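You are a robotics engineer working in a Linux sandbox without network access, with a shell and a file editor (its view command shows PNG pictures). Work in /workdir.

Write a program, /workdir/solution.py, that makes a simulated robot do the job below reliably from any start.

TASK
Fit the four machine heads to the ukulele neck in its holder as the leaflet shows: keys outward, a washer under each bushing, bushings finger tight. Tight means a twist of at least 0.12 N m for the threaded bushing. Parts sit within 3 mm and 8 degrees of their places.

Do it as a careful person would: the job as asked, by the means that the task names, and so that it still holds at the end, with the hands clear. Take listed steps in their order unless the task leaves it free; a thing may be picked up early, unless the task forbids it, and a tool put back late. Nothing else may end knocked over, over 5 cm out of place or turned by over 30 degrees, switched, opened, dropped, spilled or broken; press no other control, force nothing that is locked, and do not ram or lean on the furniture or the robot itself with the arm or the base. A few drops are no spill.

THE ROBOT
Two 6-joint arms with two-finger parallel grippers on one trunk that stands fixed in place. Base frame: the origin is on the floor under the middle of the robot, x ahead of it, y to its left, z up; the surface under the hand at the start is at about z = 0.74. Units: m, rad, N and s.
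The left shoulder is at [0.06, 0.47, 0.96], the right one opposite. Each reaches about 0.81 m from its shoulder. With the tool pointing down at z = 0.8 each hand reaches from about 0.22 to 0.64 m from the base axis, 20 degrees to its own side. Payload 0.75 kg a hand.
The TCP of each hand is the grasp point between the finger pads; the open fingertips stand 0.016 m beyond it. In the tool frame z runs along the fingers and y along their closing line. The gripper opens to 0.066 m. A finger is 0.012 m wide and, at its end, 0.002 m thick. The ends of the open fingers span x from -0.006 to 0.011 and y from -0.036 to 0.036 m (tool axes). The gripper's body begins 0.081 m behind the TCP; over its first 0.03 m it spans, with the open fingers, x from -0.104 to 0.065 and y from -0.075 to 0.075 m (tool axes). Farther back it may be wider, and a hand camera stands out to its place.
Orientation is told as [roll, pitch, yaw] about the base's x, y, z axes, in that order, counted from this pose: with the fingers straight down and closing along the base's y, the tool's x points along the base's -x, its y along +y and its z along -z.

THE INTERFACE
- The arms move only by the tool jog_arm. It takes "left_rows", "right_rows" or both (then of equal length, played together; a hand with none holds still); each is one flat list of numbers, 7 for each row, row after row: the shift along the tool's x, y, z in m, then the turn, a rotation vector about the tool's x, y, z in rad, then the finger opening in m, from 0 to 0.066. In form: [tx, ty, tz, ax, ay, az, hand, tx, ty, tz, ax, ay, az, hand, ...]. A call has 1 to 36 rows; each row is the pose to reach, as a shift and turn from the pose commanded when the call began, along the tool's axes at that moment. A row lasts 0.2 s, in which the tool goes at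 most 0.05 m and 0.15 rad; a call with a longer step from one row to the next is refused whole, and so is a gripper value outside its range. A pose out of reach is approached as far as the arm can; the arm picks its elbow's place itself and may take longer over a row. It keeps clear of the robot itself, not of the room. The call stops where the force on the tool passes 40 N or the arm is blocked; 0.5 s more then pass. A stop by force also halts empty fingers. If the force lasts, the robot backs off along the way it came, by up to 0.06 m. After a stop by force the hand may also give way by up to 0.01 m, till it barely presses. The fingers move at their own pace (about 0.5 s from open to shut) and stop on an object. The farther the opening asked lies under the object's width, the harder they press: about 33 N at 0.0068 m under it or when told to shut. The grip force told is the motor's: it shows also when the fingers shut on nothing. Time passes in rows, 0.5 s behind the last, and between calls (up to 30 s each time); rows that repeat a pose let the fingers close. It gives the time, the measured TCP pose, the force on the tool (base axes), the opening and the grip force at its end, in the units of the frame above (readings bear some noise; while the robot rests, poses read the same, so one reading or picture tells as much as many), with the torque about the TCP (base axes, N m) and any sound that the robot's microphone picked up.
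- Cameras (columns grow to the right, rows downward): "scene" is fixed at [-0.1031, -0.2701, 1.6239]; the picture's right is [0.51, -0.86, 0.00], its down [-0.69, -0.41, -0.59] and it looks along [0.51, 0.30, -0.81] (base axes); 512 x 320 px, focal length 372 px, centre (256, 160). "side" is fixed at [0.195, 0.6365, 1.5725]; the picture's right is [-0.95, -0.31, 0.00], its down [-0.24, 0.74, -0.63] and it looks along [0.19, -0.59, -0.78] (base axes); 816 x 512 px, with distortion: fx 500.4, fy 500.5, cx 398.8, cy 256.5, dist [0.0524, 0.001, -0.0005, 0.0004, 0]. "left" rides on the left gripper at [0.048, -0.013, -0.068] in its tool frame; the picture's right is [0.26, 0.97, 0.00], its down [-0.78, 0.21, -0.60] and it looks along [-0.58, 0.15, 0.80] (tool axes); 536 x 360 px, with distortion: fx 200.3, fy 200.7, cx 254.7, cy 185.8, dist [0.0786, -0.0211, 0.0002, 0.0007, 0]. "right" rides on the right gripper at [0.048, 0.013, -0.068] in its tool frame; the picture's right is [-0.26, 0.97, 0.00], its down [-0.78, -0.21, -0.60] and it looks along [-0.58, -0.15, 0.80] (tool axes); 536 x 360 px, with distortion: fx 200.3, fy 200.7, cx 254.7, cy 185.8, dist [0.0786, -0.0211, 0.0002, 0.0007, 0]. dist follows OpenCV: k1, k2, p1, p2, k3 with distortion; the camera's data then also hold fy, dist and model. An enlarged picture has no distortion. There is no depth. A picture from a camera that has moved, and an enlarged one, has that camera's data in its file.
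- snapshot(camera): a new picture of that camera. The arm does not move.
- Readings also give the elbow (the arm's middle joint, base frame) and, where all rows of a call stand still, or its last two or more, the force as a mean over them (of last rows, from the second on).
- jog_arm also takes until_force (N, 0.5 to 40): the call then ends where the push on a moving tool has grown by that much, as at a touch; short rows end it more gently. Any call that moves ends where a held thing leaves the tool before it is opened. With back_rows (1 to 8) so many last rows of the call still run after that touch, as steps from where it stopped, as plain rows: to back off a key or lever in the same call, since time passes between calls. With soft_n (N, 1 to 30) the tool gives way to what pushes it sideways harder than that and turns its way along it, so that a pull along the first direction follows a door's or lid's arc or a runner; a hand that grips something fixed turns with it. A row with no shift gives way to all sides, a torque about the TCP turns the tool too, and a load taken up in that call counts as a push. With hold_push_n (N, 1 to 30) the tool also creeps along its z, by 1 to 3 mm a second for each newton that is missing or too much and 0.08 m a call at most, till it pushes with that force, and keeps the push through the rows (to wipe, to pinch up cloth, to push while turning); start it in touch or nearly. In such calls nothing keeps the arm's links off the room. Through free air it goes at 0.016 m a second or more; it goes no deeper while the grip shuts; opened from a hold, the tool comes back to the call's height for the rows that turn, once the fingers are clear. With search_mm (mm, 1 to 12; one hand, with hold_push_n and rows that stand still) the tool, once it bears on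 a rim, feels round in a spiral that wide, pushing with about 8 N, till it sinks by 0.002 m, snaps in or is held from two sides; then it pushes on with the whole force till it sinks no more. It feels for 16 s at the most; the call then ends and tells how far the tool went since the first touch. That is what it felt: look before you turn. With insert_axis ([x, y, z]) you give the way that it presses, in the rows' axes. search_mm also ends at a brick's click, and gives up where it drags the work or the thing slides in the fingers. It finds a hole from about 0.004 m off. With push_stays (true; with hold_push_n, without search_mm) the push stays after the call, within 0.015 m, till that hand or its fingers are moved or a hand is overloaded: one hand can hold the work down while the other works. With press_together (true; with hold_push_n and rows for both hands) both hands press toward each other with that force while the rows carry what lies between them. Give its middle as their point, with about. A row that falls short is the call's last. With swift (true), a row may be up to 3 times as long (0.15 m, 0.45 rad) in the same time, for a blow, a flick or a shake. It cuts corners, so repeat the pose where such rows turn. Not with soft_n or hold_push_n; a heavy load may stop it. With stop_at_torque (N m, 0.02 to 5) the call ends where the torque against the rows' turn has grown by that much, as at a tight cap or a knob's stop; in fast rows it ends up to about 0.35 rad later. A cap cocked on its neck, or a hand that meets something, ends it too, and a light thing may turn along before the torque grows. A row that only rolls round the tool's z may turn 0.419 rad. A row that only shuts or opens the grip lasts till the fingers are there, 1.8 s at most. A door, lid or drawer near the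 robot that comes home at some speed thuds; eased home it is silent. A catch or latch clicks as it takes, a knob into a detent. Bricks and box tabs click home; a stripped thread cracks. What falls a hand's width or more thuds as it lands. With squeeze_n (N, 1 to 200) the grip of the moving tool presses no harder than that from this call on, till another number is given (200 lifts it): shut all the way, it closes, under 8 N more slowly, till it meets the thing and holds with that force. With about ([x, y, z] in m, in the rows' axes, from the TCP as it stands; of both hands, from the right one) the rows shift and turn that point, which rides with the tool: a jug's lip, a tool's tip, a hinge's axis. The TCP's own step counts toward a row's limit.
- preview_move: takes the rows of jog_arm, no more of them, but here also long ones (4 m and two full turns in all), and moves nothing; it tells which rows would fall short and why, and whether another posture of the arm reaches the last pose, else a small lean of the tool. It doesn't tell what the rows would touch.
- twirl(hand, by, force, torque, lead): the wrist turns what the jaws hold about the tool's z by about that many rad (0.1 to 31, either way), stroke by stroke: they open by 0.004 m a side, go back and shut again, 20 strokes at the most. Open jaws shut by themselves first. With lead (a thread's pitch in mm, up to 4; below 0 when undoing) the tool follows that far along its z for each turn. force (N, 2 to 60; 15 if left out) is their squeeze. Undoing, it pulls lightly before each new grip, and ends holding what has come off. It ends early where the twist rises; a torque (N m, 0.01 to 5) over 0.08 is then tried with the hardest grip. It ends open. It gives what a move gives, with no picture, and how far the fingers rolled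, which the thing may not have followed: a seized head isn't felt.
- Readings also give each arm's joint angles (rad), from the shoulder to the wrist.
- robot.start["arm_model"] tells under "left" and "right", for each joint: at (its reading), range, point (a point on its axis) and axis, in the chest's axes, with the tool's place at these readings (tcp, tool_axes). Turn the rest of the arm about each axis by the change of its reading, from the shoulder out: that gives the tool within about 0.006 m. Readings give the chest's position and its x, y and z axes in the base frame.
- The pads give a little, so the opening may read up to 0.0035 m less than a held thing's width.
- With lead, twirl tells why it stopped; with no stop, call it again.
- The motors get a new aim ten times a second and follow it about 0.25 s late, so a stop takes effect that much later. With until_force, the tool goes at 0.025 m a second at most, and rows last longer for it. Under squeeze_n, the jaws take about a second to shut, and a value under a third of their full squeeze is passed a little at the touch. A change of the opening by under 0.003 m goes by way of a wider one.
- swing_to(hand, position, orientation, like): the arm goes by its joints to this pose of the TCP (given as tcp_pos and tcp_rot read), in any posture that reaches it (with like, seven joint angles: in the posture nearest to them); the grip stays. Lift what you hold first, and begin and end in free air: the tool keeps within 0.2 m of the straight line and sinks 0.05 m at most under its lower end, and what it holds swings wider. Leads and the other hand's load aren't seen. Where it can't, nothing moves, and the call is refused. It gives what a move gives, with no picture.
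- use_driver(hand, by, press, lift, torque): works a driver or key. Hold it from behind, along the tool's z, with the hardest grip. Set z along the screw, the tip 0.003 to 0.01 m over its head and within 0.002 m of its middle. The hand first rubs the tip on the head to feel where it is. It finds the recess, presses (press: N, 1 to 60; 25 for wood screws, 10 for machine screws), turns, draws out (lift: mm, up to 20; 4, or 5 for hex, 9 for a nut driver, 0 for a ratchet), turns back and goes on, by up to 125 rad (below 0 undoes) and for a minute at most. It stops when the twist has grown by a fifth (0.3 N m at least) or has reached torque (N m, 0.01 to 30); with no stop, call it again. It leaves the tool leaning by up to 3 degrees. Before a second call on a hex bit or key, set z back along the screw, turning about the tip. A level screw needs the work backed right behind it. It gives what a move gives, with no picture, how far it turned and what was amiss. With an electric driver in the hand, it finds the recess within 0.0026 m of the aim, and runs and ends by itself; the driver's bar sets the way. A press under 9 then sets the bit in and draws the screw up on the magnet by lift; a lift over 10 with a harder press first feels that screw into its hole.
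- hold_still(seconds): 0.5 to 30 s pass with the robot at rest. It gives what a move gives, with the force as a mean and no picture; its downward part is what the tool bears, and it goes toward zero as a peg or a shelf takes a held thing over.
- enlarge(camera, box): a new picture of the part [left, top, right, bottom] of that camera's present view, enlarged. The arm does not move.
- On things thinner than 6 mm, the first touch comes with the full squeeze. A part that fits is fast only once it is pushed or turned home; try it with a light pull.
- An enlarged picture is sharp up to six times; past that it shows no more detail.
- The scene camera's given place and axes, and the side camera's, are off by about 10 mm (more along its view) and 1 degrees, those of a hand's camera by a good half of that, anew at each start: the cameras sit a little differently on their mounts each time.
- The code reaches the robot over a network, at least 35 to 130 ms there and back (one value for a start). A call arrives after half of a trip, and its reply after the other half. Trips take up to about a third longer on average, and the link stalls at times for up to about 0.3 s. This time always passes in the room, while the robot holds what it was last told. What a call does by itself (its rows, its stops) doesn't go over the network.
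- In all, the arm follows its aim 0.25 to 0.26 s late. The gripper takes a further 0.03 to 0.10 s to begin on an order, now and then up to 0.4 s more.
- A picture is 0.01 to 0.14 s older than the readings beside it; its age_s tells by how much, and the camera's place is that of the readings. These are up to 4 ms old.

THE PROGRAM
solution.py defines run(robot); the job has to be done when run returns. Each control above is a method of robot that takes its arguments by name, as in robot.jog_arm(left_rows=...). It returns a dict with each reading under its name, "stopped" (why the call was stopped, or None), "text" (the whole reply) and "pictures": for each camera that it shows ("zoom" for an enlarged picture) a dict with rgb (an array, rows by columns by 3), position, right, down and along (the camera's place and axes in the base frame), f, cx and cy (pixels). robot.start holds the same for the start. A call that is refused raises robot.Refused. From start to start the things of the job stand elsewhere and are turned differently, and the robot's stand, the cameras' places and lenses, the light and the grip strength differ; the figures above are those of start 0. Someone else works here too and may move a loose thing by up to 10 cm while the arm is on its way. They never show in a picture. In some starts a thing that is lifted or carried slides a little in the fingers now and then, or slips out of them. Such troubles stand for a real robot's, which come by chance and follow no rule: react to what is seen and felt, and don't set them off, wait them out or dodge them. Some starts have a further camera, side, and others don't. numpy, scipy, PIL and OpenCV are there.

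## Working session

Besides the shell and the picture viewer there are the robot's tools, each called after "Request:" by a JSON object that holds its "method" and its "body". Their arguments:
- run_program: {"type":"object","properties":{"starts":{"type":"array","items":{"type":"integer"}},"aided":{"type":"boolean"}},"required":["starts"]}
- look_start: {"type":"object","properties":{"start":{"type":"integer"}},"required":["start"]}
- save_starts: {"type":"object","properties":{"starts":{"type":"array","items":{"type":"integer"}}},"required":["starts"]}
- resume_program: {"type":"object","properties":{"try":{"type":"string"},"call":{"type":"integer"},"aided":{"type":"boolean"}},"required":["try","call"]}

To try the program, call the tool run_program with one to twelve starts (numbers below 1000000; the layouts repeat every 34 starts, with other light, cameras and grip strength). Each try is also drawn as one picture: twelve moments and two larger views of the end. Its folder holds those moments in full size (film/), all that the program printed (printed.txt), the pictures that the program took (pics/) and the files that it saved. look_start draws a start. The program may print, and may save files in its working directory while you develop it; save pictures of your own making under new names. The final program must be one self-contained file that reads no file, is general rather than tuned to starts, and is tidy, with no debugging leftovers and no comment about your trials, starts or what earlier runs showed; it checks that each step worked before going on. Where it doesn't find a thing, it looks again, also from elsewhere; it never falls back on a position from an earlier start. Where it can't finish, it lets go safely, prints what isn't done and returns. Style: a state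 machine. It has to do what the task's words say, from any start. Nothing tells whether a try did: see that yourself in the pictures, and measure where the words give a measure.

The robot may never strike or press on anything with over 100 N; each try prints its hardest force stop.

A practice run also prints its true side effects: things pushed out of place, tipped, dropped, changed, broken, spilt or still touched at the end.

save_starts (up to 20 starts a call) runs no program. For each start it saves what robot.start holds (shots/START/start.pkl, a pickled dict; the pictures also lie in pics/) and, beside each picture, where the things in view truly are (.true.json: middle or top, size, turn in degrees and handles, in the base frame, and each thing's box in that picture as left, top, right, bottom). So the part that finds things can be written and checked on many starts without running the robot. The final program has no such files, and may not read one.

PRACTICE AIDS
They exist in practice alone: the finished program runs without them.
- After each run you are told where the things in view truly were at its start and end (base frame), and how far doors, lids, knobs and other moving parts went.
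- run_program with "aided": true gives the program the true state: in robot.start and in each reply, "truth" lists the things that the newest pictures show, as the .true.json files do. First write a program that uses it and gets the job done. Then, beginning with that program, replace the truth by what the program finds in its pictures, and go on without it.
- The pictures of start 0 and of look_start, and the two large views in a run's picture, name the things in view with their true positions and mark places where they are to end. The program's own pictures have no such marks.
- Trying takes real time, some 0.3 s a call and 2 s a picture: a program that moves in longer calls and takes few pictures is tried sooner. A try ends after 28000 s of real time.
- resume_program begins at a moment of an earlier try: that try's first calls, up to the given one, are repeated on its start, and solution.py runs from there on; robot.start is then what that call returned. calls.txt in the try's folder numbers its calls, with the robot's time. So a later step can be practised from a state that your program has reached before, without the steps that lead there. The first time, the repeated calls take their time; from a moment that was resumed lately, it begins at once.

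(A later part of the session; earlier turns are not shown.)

```bash
cd /workdir && cat src/p4_arm.py src/p5_bench.py
```

```text
# ---------------------------------------------------------------------------------------------
# Arms
# ---------------------------------------------------------------------------------------------

JOINTS = [0, 1, 3, 4, 5, 6]
DOWN = np.diag([-1.0, 1.0, -1.0])
WIDE = 0.066
REACH = 0.594
# How far friction makes each joint trail its command.
TRAIL = np.array([1.8, 14.0, 6.0, 2.5, 3.0, 3.0]) * 1e-3


def attitude(yaw, tilt=0.0):
    """The tool's axes with the closing line level and the fingers tilted away from the camera."""
    return turn(Z * yaw) @ turn(-Y * tilt) @ DOWN


class Chain:
    """The kinematics of one arm, from the robot's arm model."""

    def __init__(self, model, chest):
        self.zero = np.array(model["at"])[JOINTS]
        self.points = carry(chest, np.array(model["point"])[JOINTS])
        self.axes = unit(np.array(model["axis"])[JOINTS]) @ chest[:3, :3].T
        u, _, v = np.linalg.svd(np.array(model["tool_axes"]).T)
        self.tool = chest @ pose(model["tcp"], u @ v)
        self.skew = np.array([np.cross(np.eye(3), axis) for axis in self.axes])
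        self.shoulder = self.points[1]
        self.hand = norm(self.tool[:3, 3] - self.points[4])

    def forward(self, q):
        """The tool's pose, and its Jacobian in base axes."""
        angle = (q - self.zero)[:, None, None]
        links = np.tile(np.eye(4), (6, 1, 1))
        links[:, :3, :3] += np.sin(angle) * self.skew + (1 - np.cos(angle)) * self.skew @ self.skew
        links[:, :3, 3] = self.points - np.einsum("nij,nj->ni", links[:, :3, :3], self.points)
        for i in range(1, 6):
            links[i] = links[i - 1] @ links[i]
        M = links[5] @ self.tool
        axes = np.einsum("nij,nj->ni", links[:, :3, :3], self.axes)
        points = np.einsum("nij,nj->ni", links[:, :3, :3], self.points) + links[:, :3, 3]
        return M, np.hstack([np.cross(axes, M[:3, 3] - points), axes]).T

    def error(self, q, goal):
        M, J = self.forward(q)
        return np.r_[goal[:3, 3] - M[:3, 3], turn_vector(goal[:3, :3] @ M[:3, :3].T)], J

    def solve(self, goal, q):
        for _ in range(20):
            error, J = self.error(q, goal)
            step = np.linalg.solve(J.T @ J + 1e-6 * np.eye(6), J.T @ error)
            q = q + step * min(1.0, 0.3 / (abs(step).max() + 1e-9))
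            q[2] = max(q[2], 0.3)
            if abs(step).max() < 1e-4:
                break
        return q


class Arm:
    """One arm, driven in true poses: it makes up for its calibration and its joints' friction.

    The calibration holds six joint offsets, four sags under gravity and the camera's mount.
    """

    SPREAD = np.r_[np.array([1, 1, 1, 3, 3, 3]) * DEG, [1 * DEG] * 4, [6 * MM] * 3, [0.6 * DEG] * 3]

    def __init__(self, robot, side):
        start = robot.start
        self.robot, self.side = robot, side
        self.sign = 1 if side == "left" else -1
        chest = pose(start["chest position"], np.array(start["chest axes"]).T)
        self.chain = Chain(start["arm_model"][side], chest)
        self.calibration = np.zeros(16)
        self.read(start)
        self.command, self.lead, self.opening = self.q.copy(), np.zeros(6), min(self.gap, WIDE)
        self.part, self.held = None, None
        self.lens = start["pictures"][side]
        self.mount = inverse(self.chain.forward(self.q)[0]) @ camera_pose(self.lens)

    def read(self, reply):
        """Takes in the joint readings, sharpened by the finer reading of the tool's place."""
        roll, pitch, yaw = reply[self.side + "_tcp_rot"]
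        R = turn(Z * yaw) @ turn(Y * pitch) @ turn(X * roll) @ DOWN
        self.q = np.array(reply[self.side + "_joint angles"])[JOINTS]
        self.gap = reply[self.side + "_finger_gap"]
        error, J = self.chain.error(self.q, pose(reply[self.side + "_tcp_pos"], R))
        weighted = J.T * np.array([100, 100, 100, 1, 1, 1])
        self.q = self.q + np.linalg.solve(weighted @ J + 0.2 * np.eye(6), weighted @ error)

    def bend(self, q, calibration):
        """What the links' true angles have beyond the readings q."""
        levers = self.chain.forward(q)[1][2, 1:5]
        return calibration[:6] + np.r_[0, calibration[6:10] * levers, 0]

    def tool_at(self, q, calibration):
        return self.chain.forward(q + self.bend(q, calibration))[0]

    def camera_at(self, q, calibration):
        return self.tool_at(q, calibration) @ self.mount @ nudge(calibration[10:])

    @property
    def tool(self):
        return self.tool_at(self.q, self.calibration)

    @property
    def eye(self):
        """The camera's pose in the tool frame."""
        return self.mount @ nudge(self.calibration[10:])

    def joints_for(self, goal, near):
        bend = self.bend(near, self.calibration)
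        links = self.chain.solve(goal, near + bend)
        return links - self.bend(links - bend, self.calibration)

    def wrist(self, tool):
        """The wrist's middle, from the shoulder."""
        return tool[..., :3, 3] - self.chain.hand * tool[..., :3, 2] - self.chain.shoulder

    def twist(self, tool):
        """The tool's yaw about its own axis, counted from the arm's bearing."""
        upright = swing(tool[:3, 2], -Z) @ tool[:3, :3]
        return wrap(heading(-upright[:, 0]) - heading(self.wrist(tool)))

    def reaches(self, tools, margin=0.0):
        """Which of these tool poses the arm takes well away from its limits."""
        wrist = self.wrist(tools)
        span = norm(wrist)
        out = unit(wrist * [1, 1, 0])
        slope = np.arcsin(wrist[..., 2] / span) - np.arccos(np.minimum(span / 0.606, 1))
        forearm = out * np.cos(slope)[..., None] + Z * np.sin(slope)[..., None]
        across = np.cross(Z, out)
        under = np.cross(across, forearm)
        fingers = tools[..., :3, 2]
        bent = (fingers * under).sum(-1)
        rolled = np.arctan2((fingers * across).sum(-1), bent)
        pitch_axis = unit(np.cross(forearm, fingers))
        return ((span < REACH - margin) & (span > 0.2) & (bent > 0.25) & (abs(rolled) < 1.1)
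                & ((fingers * forearm).sum(-1) > -0.45)
                & ((tools[..., :3, 1] * pitch_axis).sum(-1) > np.cos(2.8 - 20 * margin)))

    def call(self, control, **options):
        reply = getattr(self.robot, control)(**options)
        self.read(reply)
        return reply

    def drive(self, joints, openings=None, learn=1.0, **options):
        """Runs through a list of joint readings; returns why it was stopped, or None.

        learn is the share of the final miss that later moves make up for; in touch it must be 0.
        """
        if openings is None:
            openings = [self.opening] * len(joints)
        before, aims = self.command - self.lead, []
        for q in joints:
            moves = abs(q - before) > 2e-4
            self.lead = np.where(moves, np.sign(q - before) * TRAIL, self.lead)
            before = np.where(moves, q, before)
            aims.append(before + self.lead)
        stopped = self.send(aims, openings, **options)
        self.command = self.command + learn * (self.q + self.lead - self.command)
        return stopped

    def send(self, aims, openings, **options):
        """Sends a list of joint commands as they are, but for splitting long steps."""
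        steps = [(self.command, self.chain.forward(self.command)[0], self.opening)]
        for aim, opening in zip(aims, openings):
            step = six(inverse(steps[-1][1]) @ self.chain.forward(aim)[0])
            parts = int(max(norm(step[:3]) / 0.047, norm(step[3:]) / 0.14)) + 1
            steps += [(q, self.chain.forward(q)[0], opening) for q in np.linspace(steps[-1][0], aim, parts + 1)[1:]]
        for first in range(1, len(steps), 36):
            origin, batch = inverse(steps[first - 1][1]), steps[first:first + 36]
            rows = [float(value) for _, M, opening in batch for value in (*six(origin @ M), opening)]
            reply = self.call("jog_arm", **{self.side + "_rows": rows}, **options)
            self.command, _, self.opening = batch[-1]
            if reply["stopped"]:
                self.command, self.lead = self.q.copy(), np.zeros(6)
                return reply["stopped"]
        return None

    def line(self, a, b, pace):
        """Poses from a to b, with the wrist in reach and the last joint away from its ends."""
        twists = self.twist(a), self.twist(b)
        spin = twists[1] + heading(self.wrist(b)) - twists[0] - heading(self.wrist(a))
        swung = norm(b[:3, 2] - a[:3, 2])
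        steps = int(np.ceil(max(norm(b[:3, 3] - a[:3, 3]) / pace, np.hypot(spin, swung) / 0.115, 1)))
        upright = swing(a[:3, 2], -Z) @ a[:3, :3]
        for t in np.arange(1, steps) / steps:
            R = swing(-Z, unit(a[:3, 2] * (1 - t) + b[:3, 2] * t)) @ turn(Z * spin * t) @ upright
            yield self.within_reach(pose(a[:3, 3] * (1 - t) + b[:3, 3] * t, R))
        yield b

    def within_reach(self, tool):
        wrist = self.wrist(tool)
        return shifted(tool, -unit(wrist * [1, 1, 0]) * max(0.0, norm(wrist) - 0.6))

    def path(self, goals, pace):
        joints, here = [self.q], self.tool
        for goal in goals:
            for M in self.line(here, goal, pace):
                joints.append(self.joints_for(M, joints[-1]))
            here = goal
        return joints[1:]

    def move(self, *goals, pace=0.04, opening=None, **options):
        joints = self.path(goals, pace)
        joints.append(joints[-1])
        return self.drive(joints, [self.opening if opening is None else opening] * len(joints), **options)

    def sink(self, depth, **options):
        """Lowers the hand by the shoulder alone, so that the shoulder's friction can't bend its way."""
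        step = np.eye(6)[1] * -depth / self.chain.forward(self.q)[1][2, 1]
        return self.drive([self.command - self.lead + step * share for share in (0.5, 1, 1)], **options)

    def hover(self, target, point, within, height=1.5 * MM, tries=14):
        """Corrects the hand at rest until a point of the tool frame is at the target.

        The wrist has the least friction, so it makes the level corrections; the shoulder sets the height.
        """
        for attempt in range(tries):
            tool = self.tool
            miss = target - carry(tool, point)
            log('  hover', miss * -1000)  #dev
            if norm(miss[:2]) < within * (1 + attempt / tries) and abs(miss[2]) < height:
                return True
            if norm(miss[:2]) > 3 * MM:
                self.move(shifted(tool, miss))
                continue
            J = self.chain.forward(self.q + self.calibration[:6])[1]
            J[:3] += np.cross(J[3:].T, tool[:3, :3] @ point).T
            step = np.zeros(6)
            if abs(miss[2]) > 0.8 * height:
                step[[1, 3, 4, 5]] = np.linalg.solve(J[[0, 1, 2, 5]][:, [1, 3, 4, 5]], np.r_[0.8 * miss, 0])
            else:
                step[3:] = np.linalg.solve(J[[0, 1, 5], 3:], np.r_[0.8 * miss[:2], 0])
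            aims = [self.command - self.lead + step]
            if step[1]:
                aims = [aims[0] + np.eye(6)[1] * np.sign(step[1]) * TRAIL] * 3 + aims
            self.lead = np.zeros(6)
            self.send(aims, [self.opening] * len(aims))
        return False

    def grip(self, opening, **options):
        """Sets the fingers and waits for them."""
        return self.send([self.command] * 2, [opening] * 2, **options)

    def pixel(self, points):
        """Where points of the base frame lie in the camera's plain picture."""
        P = carry(inverse(self.tool @ self.eye), points)
        ray = P[..., :2] / np.maximum(P[..., 2:], 0.01)
        stretch = 1 + self.lens.get("dist", [0])[0] * np.minimum((ray ** 2).sum(-1, keepdims=True), 1)
        return self.lens["f"] * ray * stretch + [self.lens["cx"], self.lens["cy"]]

    def look(self, points=None):
        """A picture, enlarged round these points if there are any."""
        size = np.array(self.lens["rgb"].shape[1::-1], float)
        low, high = np.zeros(2), size
        if points is not None:
            pixels = np.clip(self.pixel(points), 0, size)
            half = size / 2 * np.clip((np.ptp(pixels, axis=0) / size).max(), 1 / 6, 1)
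            middle = np.clip((pixels.min(0) + pixels.max(0)) / 2, half, size - half)
            low, high = middle - half, middle + half
        reply = self.robot.enlarge(camera=self.side, box=[int(round(v)) for v in (*low, *high)])
        fingers = hand_solids(self.gap + 2.5 * MM * (self.part is not None))
        return View(reply["pictures"]["zoom"], self.tool @ self.eye, [(fingers, self.tool)])
# ---------------------------------------------------------------------------------------------
# The room that the hands move in
# ---------------------------------------------------------------------------------------------


def lattice(solid, step):
    """Points all over a four-sided solid."""
    def between(a, b):
        count = int(np.ceil(norm(b - a).max() / step)) + 1
        return np.linspace(a, b, count)
    layers = between(solid.lower, solid.upper)
    return np.vstack([between(between(a, b), between(d, c)).reshape(-1, 3) for a, b, c, d in layers])


@functools.lru_cache(32)
def hand_points(gap):
    """The fingertips, finely, and the rest of the hand up to the wrist, coarsely."""
    fingers = hand_solids(gap)
    tips = np.vstack([lattice(solid, 5 * MM) for solid in fingers[::2]])
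    rest = np.vstack([lattice(solid, 24 * MM) for solid in PALM + fingers[1::2]])
    return tips, rest[rest[:, 2] < -20 * MM]


class Terrain:
    """A height map of what stands on the table."""

    LOW, GRAIN, SIZE = np.array([-0.2, -0.8]), 2 * MM, (600, 800)

    def __init__(self, table, things):
        heights = np.full(self.SIZE, table, np.float32)
        blocks = sorted((carry(M, solid.corners) for solids, M in things for solid in solids),
                        key=lambda corners: corners[:, 2].max())
        for corners in blocks:
            squares = np.round((corners[:, :2] - self.LOW)[:, ::-1] / self.GRAIN * 16).astype(np.int32)
            cv2.fillConvexPoly(heights, cv2.convexHull(squares), max(table, float(corners[:, 2].max())), shift=4)
        self.table, self.heights = table, heights
        self.fine, self.medium, self.coarse = (
            cv2.dilate(heights, cv2.getStructuringElement(cv2.MORPH_ELLIPSE, (n, n))) for n in (3, 7, 15))

    def above(self, points, heights):
        squares = np.round((points[..., :2] - self.LOW) / self.GRAIN).astype(int)
        squares = np.clip(squares, 0, np.array(self.SIZE) - 1)
        return points[..., 2] - heights[squares[..., 0], squares[..., 1]]

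    def room(self, poses, points, heights=None):
        """For each pose, how far it may sink before one of its points meets something."""
        placed = points @ np.swapaxes(poses[..., :3, :3], -1, -2) + poses[..., None, :3, 3]
        return self.above(placed, self.coarse if heights is None else heights).min(-1)

    def hand_room(self, tools, gap, heights=None):
        tips, rest = hand_points(round(gap, 3))
        return np.minimum(self.room(tools, tips, heights), self.room(tools, rest, heights) - 6 * MM)


def route(arm, goal, terrain, load=None, margin=12 * MM):
    """Tool poses that lead up, across and down to the goal, no higher than they need be."""
    start, routes = arm.tool, []
    for back in (0.0, 0.08, 0.16):
        line = np.array([start, *arm.line(start, goal, 15 * MM)])
        steps = np.arange(len(line))
        line[:, 0, 3] -= back * np.sin(np.pi * steps / steps[-1])
        for _ in range(3):
            room = terrain.hand_room(line, arm.opening)
            if load is not None:
                room = np.minimum(room, terrain.room(line, load))
            needed = line[:, 2, 3] + np.maximum(margin - room, 0)
            slack = 8 * MM * np.maximum(abs(steps - steps[:, None]) - 2, 0)
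            line[:, 2, 3] = np.maximum(line[:, 2, 3], (np.where(room < margin, needed, 0) - slack).max(1))
            line = np.array([arm.within_reach(M) for M in line])
        routes.append((line[:, 2, 3].max() + back / 2, line))
        if line[:, 2, 3].max() < max(start[2, 3], goal[2, 3]) + 0.08:
            break
    line = min(routes, key=lambda pair: pair[0])[1]
    across = [line[0]]
    for M, after in zip(line[1:-1], line[2:]):
        step = six(inverse(across[-1]) @ after)
        if norm(step[:3]) > 0.04 or norm(step[3:]) > 0.115:
            across.append(M)
    return [line[0], *across, line[-1], line[-1], goal]


def vantage(arm, point, distance, yaw, tilt, off=22 * DEG):
    """The tool pose whose camera has the point at that distance, that far off the fingers' line."""
    R, eye = attitude(yaw, tilt), arm.eye[:3, 3]
    sight = unit([-np.sin(off), -eye[1] / 0.12, np.cos(off)])
    return pose(point - R @ (eye + distance * sight), R)


class Calibration:
    """Finds both arms' calibrations and the holder's pose from their sightings of the holder."""

    def __init__(self, arms, holder):
        self.arms, self.sightings = arms, []
        self.first = np.r_[holder[:3, 3], heading(holder[:, 0])]
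        self.values = np.r_[self.first, np.zeros(32)]
        self.spread = np.r_[0.05, 0.05, 4 * MM, 0.3, Arm.SPREAD, Arm.SPREAD]

    @property
    def holder(self):
        return level(self.values[:3], self.values[3])

    def add(self, arm, view, fit):
        axes = np.kron(np.eye(2), view.camera[:3, :3])
        doubt = np.linalg.inv(axes.T @ fit.information @ axes + np.eye(6))
        doubt += np.diag([0.1 * MM] * 3 + [0.04 * DEG] * 3) ** 2
        self.sightings.append((self.arms.index(arm), arm.q.copy(), inverse(view.camera) @ fit.pose,
                               np.linalg.inv(np.linalg.cholesky(doubt))))
        self.solve()

    def misses(self, values, sighting):
        k, q, seen, whiten = sighting
        camera = self.arms[k].camera_at(q, values[4 + 16 * k:20 + 16 * k])
        expected = inverse(camera) @ level(values[:3], values[3])
        return whiten @ np.r_[expected[:3, 3] - seen[:3, 3], turn_vector(expected[:3, :3] @ seen[:3, :3].T)]

    def solve(self):
        for attempt in range(3):
            H = np.diag(1 / self.spread ** 2)
            g = H @ (self.values - np.r_[self.first, np.zeros(32)])
            for sighting in self.sightings:
                miss, J = self.misses(self.values, sighting), np.zeros((6, 36))
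                for i in [0, 1, 2, 3, *range(4 + 16 * sighting[0], 20 + 16 * sighting[0])]:
                    J[:, i] = (self.misses(self.values + 1e-6 * np.eye(36)[i], sighting) - miss) / 1e-6
                weight = 1 / (1 + miss @ miss / 36) if attempt == 2 else 1.0
                H, g = H + weight * J.T @ J, g + weight * J.T @ miss
            self.values = self.values - np.linalg.solve(H, g)
        for k, arm in enumerate(self.arms):
            arm.calibration = self.values[4 + 16 * k:20 + 16 * k]
```

```bash
cd /workdir && cat src/p6_parts.py src/p7_bench.py src/p8_job.py
```

```text
# ---------------------------------------------------------------------------------------------
# Parts, and the choice of grasps that gets them to their places
# ---------------------------------------------------------------------------------------------

PAD = np.array([3.5, 0, 12]) * MM


def grasp(point, yaw, tilt, depth):
    """The tool pose that has a point between the pads' middles, that far behind their ends."""
    R = attitude(yaw, tilt)
    return pose(np.array(point) * MM - R @ np.array([3.5, 0, 16 - depth]) * MM, R)


def resting(shape, down):
    """The pose of a shape that lies on the origin with that direction of its own downward."""
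    R = swing(unit(down), -Z) if down[2] < 0.99 else turn(X * np.pi)
    return pose(-Z * (shape.corners @ R[2]).min(), R)


class Kind:
    """A sort of part: how it may lie, where it is gripped and where it belongs."""

    def __init__(self, name, shape, downs, period, grain, width, points, depths, yaws, tilts, seat, entry):
        self.name, self.shape, self.period, self.grain = name, shape, period * DEG, grain * MM
        self.rests = [resting(shape, down) for down in downs]
        self.width, self.opening = width * MM, min((width + 15) * MM, WIDE)
        self.seat, self.entry = seat * MM, (entry - seat) * MM
        choices = list(itertools.product(enumerate(points), enumerate(depths), yaws, tilts))
        self.grasps = np.array([grasp(point, yaw * DEG, tilt * DEG, depth) for (_, point), (_, depth), yaw, tilt in choices])
        self.costs = np.array([0.5 * (i + j) for (i, _), (j, _), _, _ in choices])


HEADS = Kind("machine head", HEAD, [-Z, Y, -Y, -X, (0.668, 0, 0.744)], 360, 1.0, 9.9, [(0, 0, 36)], [8],
             range(0, 360, 10), range(-70, 71, 10), PLATE, NEST)
NECKS = Kind("neck", NECK, [-Z], 360, 2.5, 48, [(-157, 0, 15), (-142, 0, 15), (-172, 0, 15)], [9],
             (0, 180), range(-30, 31, 5), PLATE + BODY, PLATE + POST)
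WASHERS = Kind("washer", WASHER, [-Z], 10, 0.7, 21, [(0, 0, 0.8)], [2.5],
               range(0, 360, 10), range(-40, 41, 5), PLATE + BODY + HEADSTOCK, PLATE + POST)
BUSHINGS = Kind("bushing", BUSHING, [-Z, Z, Y], 60, 0.7, 17, [(0, 0, 10.2)], [4],
                range(0, 360, 30), range(-180, 180, 10), PLATE + BODY + HEADSTOCK + WASHER_TOP - BARREL, PLATE + POST)


class Part:
    """A part with its pose; once it is fitted, post is the number of its post."""

    def __init__(self, kind, M):
        self.kind, self.pose, self.post = kind, M, None

    @property
    def body(self):
        return self.kind.shape.solids, self.pose


def effort(arm, tools, gaps, terrain):
    """How awkward each of these tool poses is; infinite where it can't be taken."""
    cost = np.full(tools.shape[:-2], np.inf)
    fit = (tools[..., 2, 2] < -np.cos(56 * DEG)) & (abs(tools[..., 2, 1]) < np.sin(12 * DEG))
    fit[fit] = arm.reaches(tools[fit]) & arm.reaches(shifted(tools[fit], Z * 0.04))
    for gap in gaps:
        fit[fit] = terrain.hand_room(tools[fit], gap, terrain.fine) > 0
    tools = tools[fit]
    cost[fit] = ((np.arccos(-tools[:, 2, 2].clip(-1, 1)) / (30 * DEG)) ** 2 + 10 * abs(tools[:, 2, 1])
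                 + np.maximum(norm(arm.wrist(shifted(tools, Z * 0.02))) - 0.56, 0) / 0.03
                 + 0.3 * (1 + (tools[:, :3, 0] * unit(arm.wrist(tools))).sum(1))
                 + 1.5 * (terrain.hand_room(tools, max(gaps), terrain.medium) < 0))
    return cost


def free_spots(terrain, radius, count=12):
    """Places on the table, well apart, where there is room to put a part down."""
    clear = cv2.distanceTransform((terrain.heights <= terrain.table + MM).astype(np.uint8), cv2.DIST_L2, 5) * terrain.GRAIN
    grid = np.mgrid[0.26:0.56:0.01, -0.36:0.37:0.01].reshape(2, -1).T
    room = clear[tuple(np.round((grid - terrain.LOW) / terrain.GRAIN).astype(int).T)]
    merit = np.where(room > radius, np.minimum(room, radius + 0.03) - 0.15 * norm(grid - [0.33, 0]), -np.inf)
    spots = []
    while len(spots) < count and merit.max() > -np.inf:
        spots.append(np.r_[grid[merit.argmax()], terrain.table])
        merit[norm(grid - spots[-1][:2]) < 0.06] = -np.inf
    return spots


def plan(arms, part, terrain, goals):
    """The next move of a part: an arm, a grasp, a pose and, if that is its place, the post.

    goals lists (post, pose, terrain). Where no grasp suits both ends, the part goes by way of the table.
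    """
    kind = part.kind

    def efforts(M, terrain):
        return [effort(arm, M @ kind.grasps, (kind.opening, kind.width), terrain) + kind.costs for arm in arms]

    here = np.array(efforts(part.pose, terrain))
    there = np.array([efforts(M, around) for _, M, around in goals])
    total = here + 2 * there
    if total.min() > 9 and np.isfinite(here.min()):
        rests = [rest for rest in kind.rests if lean(rest) < lean(part.pose) + 10 * DEG]
        stops = [level(spot, yaw) @ rest for spot in free_spots(terrain, kind.shape.size + 0.02) for rest in rests
                 for yaw in np.arange(0, 2 * np.pi if lean(rest) > 0.1 else kind.period, 30 * DEG)]
        between = np.array([efforts(M, terrain) for M in stops]).reshape(-1, *here.shape)
        onward = 2 * there.min(0)
        for _ in range(4 if stops else 0):
            rest_of_way = between + 4 + (between + onward).min((1, 2), keepdims=True)
            onward = np.minimum(onward, rest_of_way.min(0))
        if stops and (here + rest_of_way).min() < total.min():
            goals, total = [(None, M) for M in stops], here + rest_of_way
    if not np.isfinite(total.min()):
        return None
    goal, arm, grip = np.unravel_index(total.argmin(), total.shape)
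    return total.min(), arms[arm], kind.grasps[grip], goals[goal][1], goals[goal][0]
# ---------------------------------------------------------------------------------------------
# The bench: both arms, and what is known of the things on it
# ---------------------------------------------------------------------------------------------


def ring3(radius):
    return np.array(list(itertools.product((-1, 1), (-1, 1), (0, 0.6)))) * radius


class Bench:
    def __init__(self, robot):
        self.arms = [Arm(robot, "left"), Arm(robot, "right")]
        self.parts, self.fixtures, self.holder, self.out = [], [], None, set(self.arms)

    def loose(self, kind):
        return [part for part in self.parts if part.kind is kind and part.post is None]

    def fitted(self, kind, post):
        return next((part for part in self.parts if part.kind is kind and part.post == post), None)

    def terrain(self, *without):
        without += tuple(arm.part for arm in self.arms)
        bodies = [part.body for part in self.parts if part not in without]
        return Terrain(self.holder[2, 3], bodies + self.fixtures + [(HOLDER.solids + TAIL.solids, self.holder)])

    def travel(self, arm, goal):
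        load = carry(arm.held, arm.part.kind.shape.points[::5]) if arm.part else None
        margin = 25 * MM if arm.part and arm.part.kind is NECKS else 12 * MM
        if arm.move(*route(arm, goal, self.terrain(), load, margin)):
            raise Setback("the arm met something on its way")

    def park(self, arm):
        if arm in self.out:
            arm.move(shifted(arm.tool, Z * max(0.0, 0.95 - arm.tool[2, 3])),
                     pose((0.3, 0.45 * arm.sign, 1.0), attitude(-0.2 * arm.sign)))
            self.out.remove(arm)

    def use(self, arm):
        for other in self.arms:
            if other is not arm:
                self.park(other)
        self.out.add(arm)

    def find(self, view, part, within):
        """The fit of a part that lies as it did, near where it did."""
        kind, (x, y, z) = part.kind, part.pose[:3, 3]
        yaws = np.arange(-12, 13, 3) * DEG
        plane = Plan(view, (x - within, y - within), (x + within, y + within), carry(part.pose, kind.shape.middle)[2], kind.grain)
        matches = plane.scan(kind.shape, spun(pose(Z * z, part.pose[:3, :3]), yaws), 0.1)
        fits = [Fit([view], kind.shape, M, [2 * MM, 2 * MM, 1.5 * MM, 0.004, 0.004, 0.1],
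                    np.array([2, 1.5, 1.2, 1, 0.7]).clip(0.7) * kind.grain / MM) for _, M in matches[:2]]
        return max(fits, key=lambda fit: fit.quality)
# ---------------------------------------------------------------------------------------------
# The job
# ---------------------------------------------------------------------------------------------


class Setback(Exception):
    """A step did not work out; the job goes on from what it then finds."""


class Job(Bench):
    def places(self, kind, post):
        """The poses in which a part may be fitted."""
        if kind is NECKS:
            return [self.holder @ pose(Z * kind.seat)]
        yaws = [np.sign(POSTS[post][1]) * np.pi / 2] if kind is HEADS else np.arange(0, kind.period, 10 * DEG)
        return [self.holder @ level((*POSTS[post] * MM, kind.seat), yaw) for yaw in yaws]

    def choose(self, kind):
        """The loose part of a kind that is easiest to fit, with its next move."""
        posts = [post for post in range(1 if kind is NECKS else 4) if not self.fitted(kind, post)]
        moves = []
        for part in self.loose(kind):
            goals = [(post, shifted(M, Z * drop), terrain) for post in posts
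                     for terrain in [self.terrain(part, self.fitted(HEADS, post) if kind is not NECKS else None)]
                     for drop in [6 * MM * (kind in (WASHERS, BUSHINGS))] for M in self.places(kind, post)]
            move = plan(self.arms, part, self.terrain(part), goals)
            if move:
                moves.append((*move, part))
        if not moves:
            raise Setback(f"no {kind.name} can be gripped")
        return min(moves, key=lambda move: move[0])[1:]

    def pick(self, arm, part, grip):
        kind = part.kind
        self.use(arm)
        arm.grip(kind.opening)
        self.travel(arm, shifted(part.pose @ grip, Z * 0.06))
        arm.move(shifted(part.pose @ grip, Z * 0.03), pace=0.01)
        view = arm.look(carry(part.pose, kind.shape.corners * 1.5 + 0))
        fit = self.find(view, part, 0.02)
        log('found', kind.name, round(fit.quality, 2), fmt(inverse(part.pose) @ fit.pose)); snap('found', view, (kind.shape, fit.pose))  #dev
        part.pose = fit.pose
        goal = part.pose @ grip
        arm.move(shifted(goal, Z * 0.015), goal, pace=0.008)
        arm.hover(carry(goal, PAD), PAD, 0.7 * MM, 1.0 * MM, 8)
        arm.grip(0.0)
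        log('gap', arm.gap, fmt(inverse(goal) @ arm.tool))  #dev
        arm.part, arm.held = part, inverse(arm.tool) @ part.pose
        arm.move(shifted(arm.tool, Z * 0.02), pace=0.01)
        self.check_hold(arm, arm.look(carry(arm.tool @ arm.held, kind.shape.corners * 1.3)))

    def check_hold(self, arm, view):
        """Measures how the part sits in the fingers."""
        kind = arm.part.kind
        fit = Fit([view], kind.shape, arm.tool @ arm.held, [2 * MM, 1 * MM, 1.5 * MM, 1 * DEG, 4 * DEG, 3 * DEG],
                  [2.5, 2, 1.5, 1, 0.7, 0.5, 0.5], arm.tool[:3, :3])
        log('inhand', round(fit.quality, 2), arm.gap, fmt(inverse(arm.tool @ arm.held) @ fit.pose)); snap('inhand', view, (kind.shape, fit.pose))  #dev
        arm.held = inverse(arm.tool) @ fit.pose
        view.blockers.append((kind.shape.solids, fit.pose))

    def sight_place(self, arm, goal, post):
        """Looks at the held part and at its place; returns the goal as seen."""
        kind = arm.part.kind
        view = arm.look(np.vstack([carry(goal, ring3(0.045)), carry(arm.tool @ arm.held, kind.shape.corners)]))
        self.check_hold(arm, view)
        if kind is HEADS:
            view.blockers += [part.body for part in self.parts if part.post is not None]
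            fit = Fit([view], HOLDER, self.holder, [1.5 * MM] * 3 + [0.4 * DEG] * 3, [3, 2, 1.5, 1, 0.7, 0.5, 0.5])
            log('holder', round(fit.quality, 2), round(fit.length, 2), fmt(inverse(self.holder) @ fit.pose))  #dev
            return pose((fit.pose @ inverse(self.holder) @ goal)[:3, 3], goal[:3, :3])
        neck, head = self.fitted(NECKS, 0), self.fitted(HEADS, post)
        around = [part.body for part in self.parts if part.post is not None and part not in (neck, head)]
        view.blockers += around + [head.body]
        fit = Fit([view], NECK, neck.pose, [1.5 * MM] * 3 + [0.4 * DEG] * 3, [3, 2, 1.5, 1, 0.7, 0.5, 0.5])
        log('neck', round(fit.quality, 2), round(fit.length, 2), fmt(inverse(neck.pose) @ fit.pose))  #dev
        view.blockers[-1] = NECK.solids, fit.pose
        guess = fit.pose @ inverse(neck.pose) @ head.pose
        seen = Fit([view], HEAD, guess, [0.7 * MM, 0.7 * MM, 0.2 * MM, 0.3 * DEG, 0.3 * DEG, 2 * DEG], [1.5, 1, 0.7, 0.5, 0.5])
        log('post', round(seen.quality, 2), round(seen.length, 2), fmt(inverse(guess) @ seen.pose)); snap('post', view, (HEAD, seen.pose), (NECK, fit.pose))  #dev
        return pose(carry(seen.pose, Z * POST * MM) - Z * kind.entry, goal[:3, :3])

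    def line_up(self, arm, goal, post, height, within):
        """Brings the held part to rest at some height right over its place, and returns that place."""
        self.travel(arm, shifted(goal, Z * (arm.part.kind.entry + 0.025)) @ inverse(arm.held))
        arm.move(shifted(goal, Z * (arm.part.kind.entry + 0.008)) @ inverse(arm.held), pace=0.008)
        seen = self.sight_place(arm, goal, post)
        arm.move(shifted(seen, Z * (arm.part.kind.entry + 0.003)) @ inverse(arm.held), pace=0.008)
        if height < arm.part.kind.entry:
            arm.hover(seen[:3, 3] + Z * (arm.part.kind.entry + 0.003), arm.held[:3, 3], 0.6 * MM, 2 * MM)
            arm.move(shifted(seen, Z * height) @ inverse(arm.held), pace=0.005)
        arm.hover(seen[:3, 3] + Z * height, arm.held[:3, 3], 0.8 * MM)
        seen = self.sight_place(arm, goal, post)
        arm.hover(seen[:3, 3] + Z * height, arm.held[:3, 3], within)
        return seen

    def put(self, arm, goal, post):
        part, kind = arm.part, arm.part.kind
        goal = shifted(goal, Z * (self.holder[2, 3] + kind.seat - goal[2, 3]))
        tips = (carry(inverse(arm.held), hand_points(round(kind.width, 3))[0])[:, 2]).min()
        height = 2 * MM - tips if kind is WASHERS else kind.entry + 2.5 * MM
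        seen = self.line_up(arm, goal, post, height, 0.3 * MM)
        if kind is BUSHINGS:
            arm.sink(8 * MM, learn=0)
        log('in', ((arm.tool @ arm.held)[:3, 3] - seen[:3, 3]) * 1000, 'height', height * 1000)  #dev
        arm.grip(kind.opening)
        arm.part = None
        arm.move(shifted(arm.tool, Z * 0.025), pace=0.008)
        view = arm.look(carry(goal, ring3(0.045)))
        if kind is not HEADS:
            view.blockers.append(self.fitted(HEADS, post).body)
        fit = Fit([view], kind.shape, seen, [1 * MM] * 2 + [3 * MM, 2 * DEG, 2 * DEG, 5 * DEG], [3, 2, 1.5, 1, 0.7, 0.5])
        log('placed', round(fit.quality, 2), fmt(inverse(seen) @ fit.pose)); snap('placed', view, (kind.shape, fit.pose))  #dev
        part.pose, part.post = pose(goal[:3, 3], fit.pose[:3, :3]), post

    def put_down(self, arm, goal):
        part = arm.part
        self.travel(arm, shifted(goal, Z * 0.04) @ inverse(arm.held))
        arm.move(shifted(goal, Z * 0.008) @ inverse(arm.held), pace=0.008)
        self.check_hold(arm, arm.look(carry(arm.tool @ arm.held, part.kind.shape.corners * 1.3)))
        arm.move(goal @ inverse(arm.held), pace=0.004, learn=0)
        log('down', fmt(inverse(goal) @ arm.tool @ arm.held))  #dev
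        arm.grip(part.kind.opening)
        part.pose, arm.part = goal, None
        arm.move(shifted(arm.tool, Z * 0.035), pace=0.01)

    def put_neck(self, arm, goal):
        part, other = arm.part, self.arms[1 - self.arms.index(arm)]
        heads = [self.fitted(HEADS, post) for post in range(4)]
        self.travel(arm, shifted(goal, Z * (NECKS.entry + 0.02)) @ inverse(arm.held))
        arm.move(shifted(goal, Z * (NECKS.entry + 0.008)) @ inverse(arm.held), pace=0.008)
        target = goal[:3, 3] + Z * 0.02
        bearing = heading(target - other.chain.shoulder)
        tools = np.array([vantage(other, target, 0.2, bearing + yaw * DEG, tilt * DEG, 24 * DEG)
                          for yaw in range(-40, 41, 10) for tilt in range(0, 45, 5)])
        tools = tools[other.reaches(tools, 0.005) & (tools[:, 1, 3] < target[1] - 0.04)]
        self.out.add(other)
        self.travel(other, tools[tools[:, 2, 2].argmin()])
        for height in (NECKS.entry + 0.003, NECKS.entry + 0.003, NECKS.entry - 0.006, 0.012, 0.0, None):
            M = arm.tool @ arm.held
            view = other.look(np.vstack([carry(M, NECK.solids[0].corners), carry(self.holder, HOLDER.solids[1].corners)]))
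            view.blockers += [(hand_solids(arm.gap) + PALM, arm.tool)]
            neck = Fit([view], NECK, M, [3 * MM] * 3 + [1 * DEG] * 3, [6, 5, 4, 3, 2, 1.5, 1, 0.7, 0.7])
            view.blockers += [(NECK.solids, neck.pose)] + [head.body for head in heads]
            holder = Fit([view], HOLDER, self.holder, [1.5 * MM] * 3 + [0.3 * DEG] * 3, [3, 2, 1.5, 1, 0.7, 0.7])
            own = arm.look(carry(M, NECK.corners[NECK.corners[:, 0] > -0.2]))
            mine = Fit([own], NECK, M, [2 * MM] * 3 + [1 * DEG] * 3, [4, 3, 2, 1.5, 1, 0.7, 0.7])
            seen = self.holder @ inverse(holder.pose) @ neck.pose
            log('neck %.2f holder %.2f own %.2f' % (neck.quality, holder.quality, mine.quality), 'off', fmt(inverse(goal) @ seen), 'own', fmt(inverse(goal) @ mine.pose), 'belief', fmt(inverse(goal) @ M))  #dev
            snap('neck', view, (NECK, neck.pose), (HOLDER, holder.pose)); snap('own', own, (NECK, mine.pose))  #dev
            arm.held = inverse(arm.tool) @ seen
            if height is None:
                break
            arm.move(shifted(goal, Z * height) @ inverse(arm.held), pace=0.004, learn=float(height > NECKS.entry))
            if height > NECKS.entry:
                arm.hover(goal[:3, 3] + Z * height, arm.held[:3, 3], 0.6 * MM)
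        arm.grip(WIDE)
        arm.part, part.pose, part.post = None, seen, 0
        arm.move(shifted(arm.tool, Z * 0.04), pace=0.01)
```

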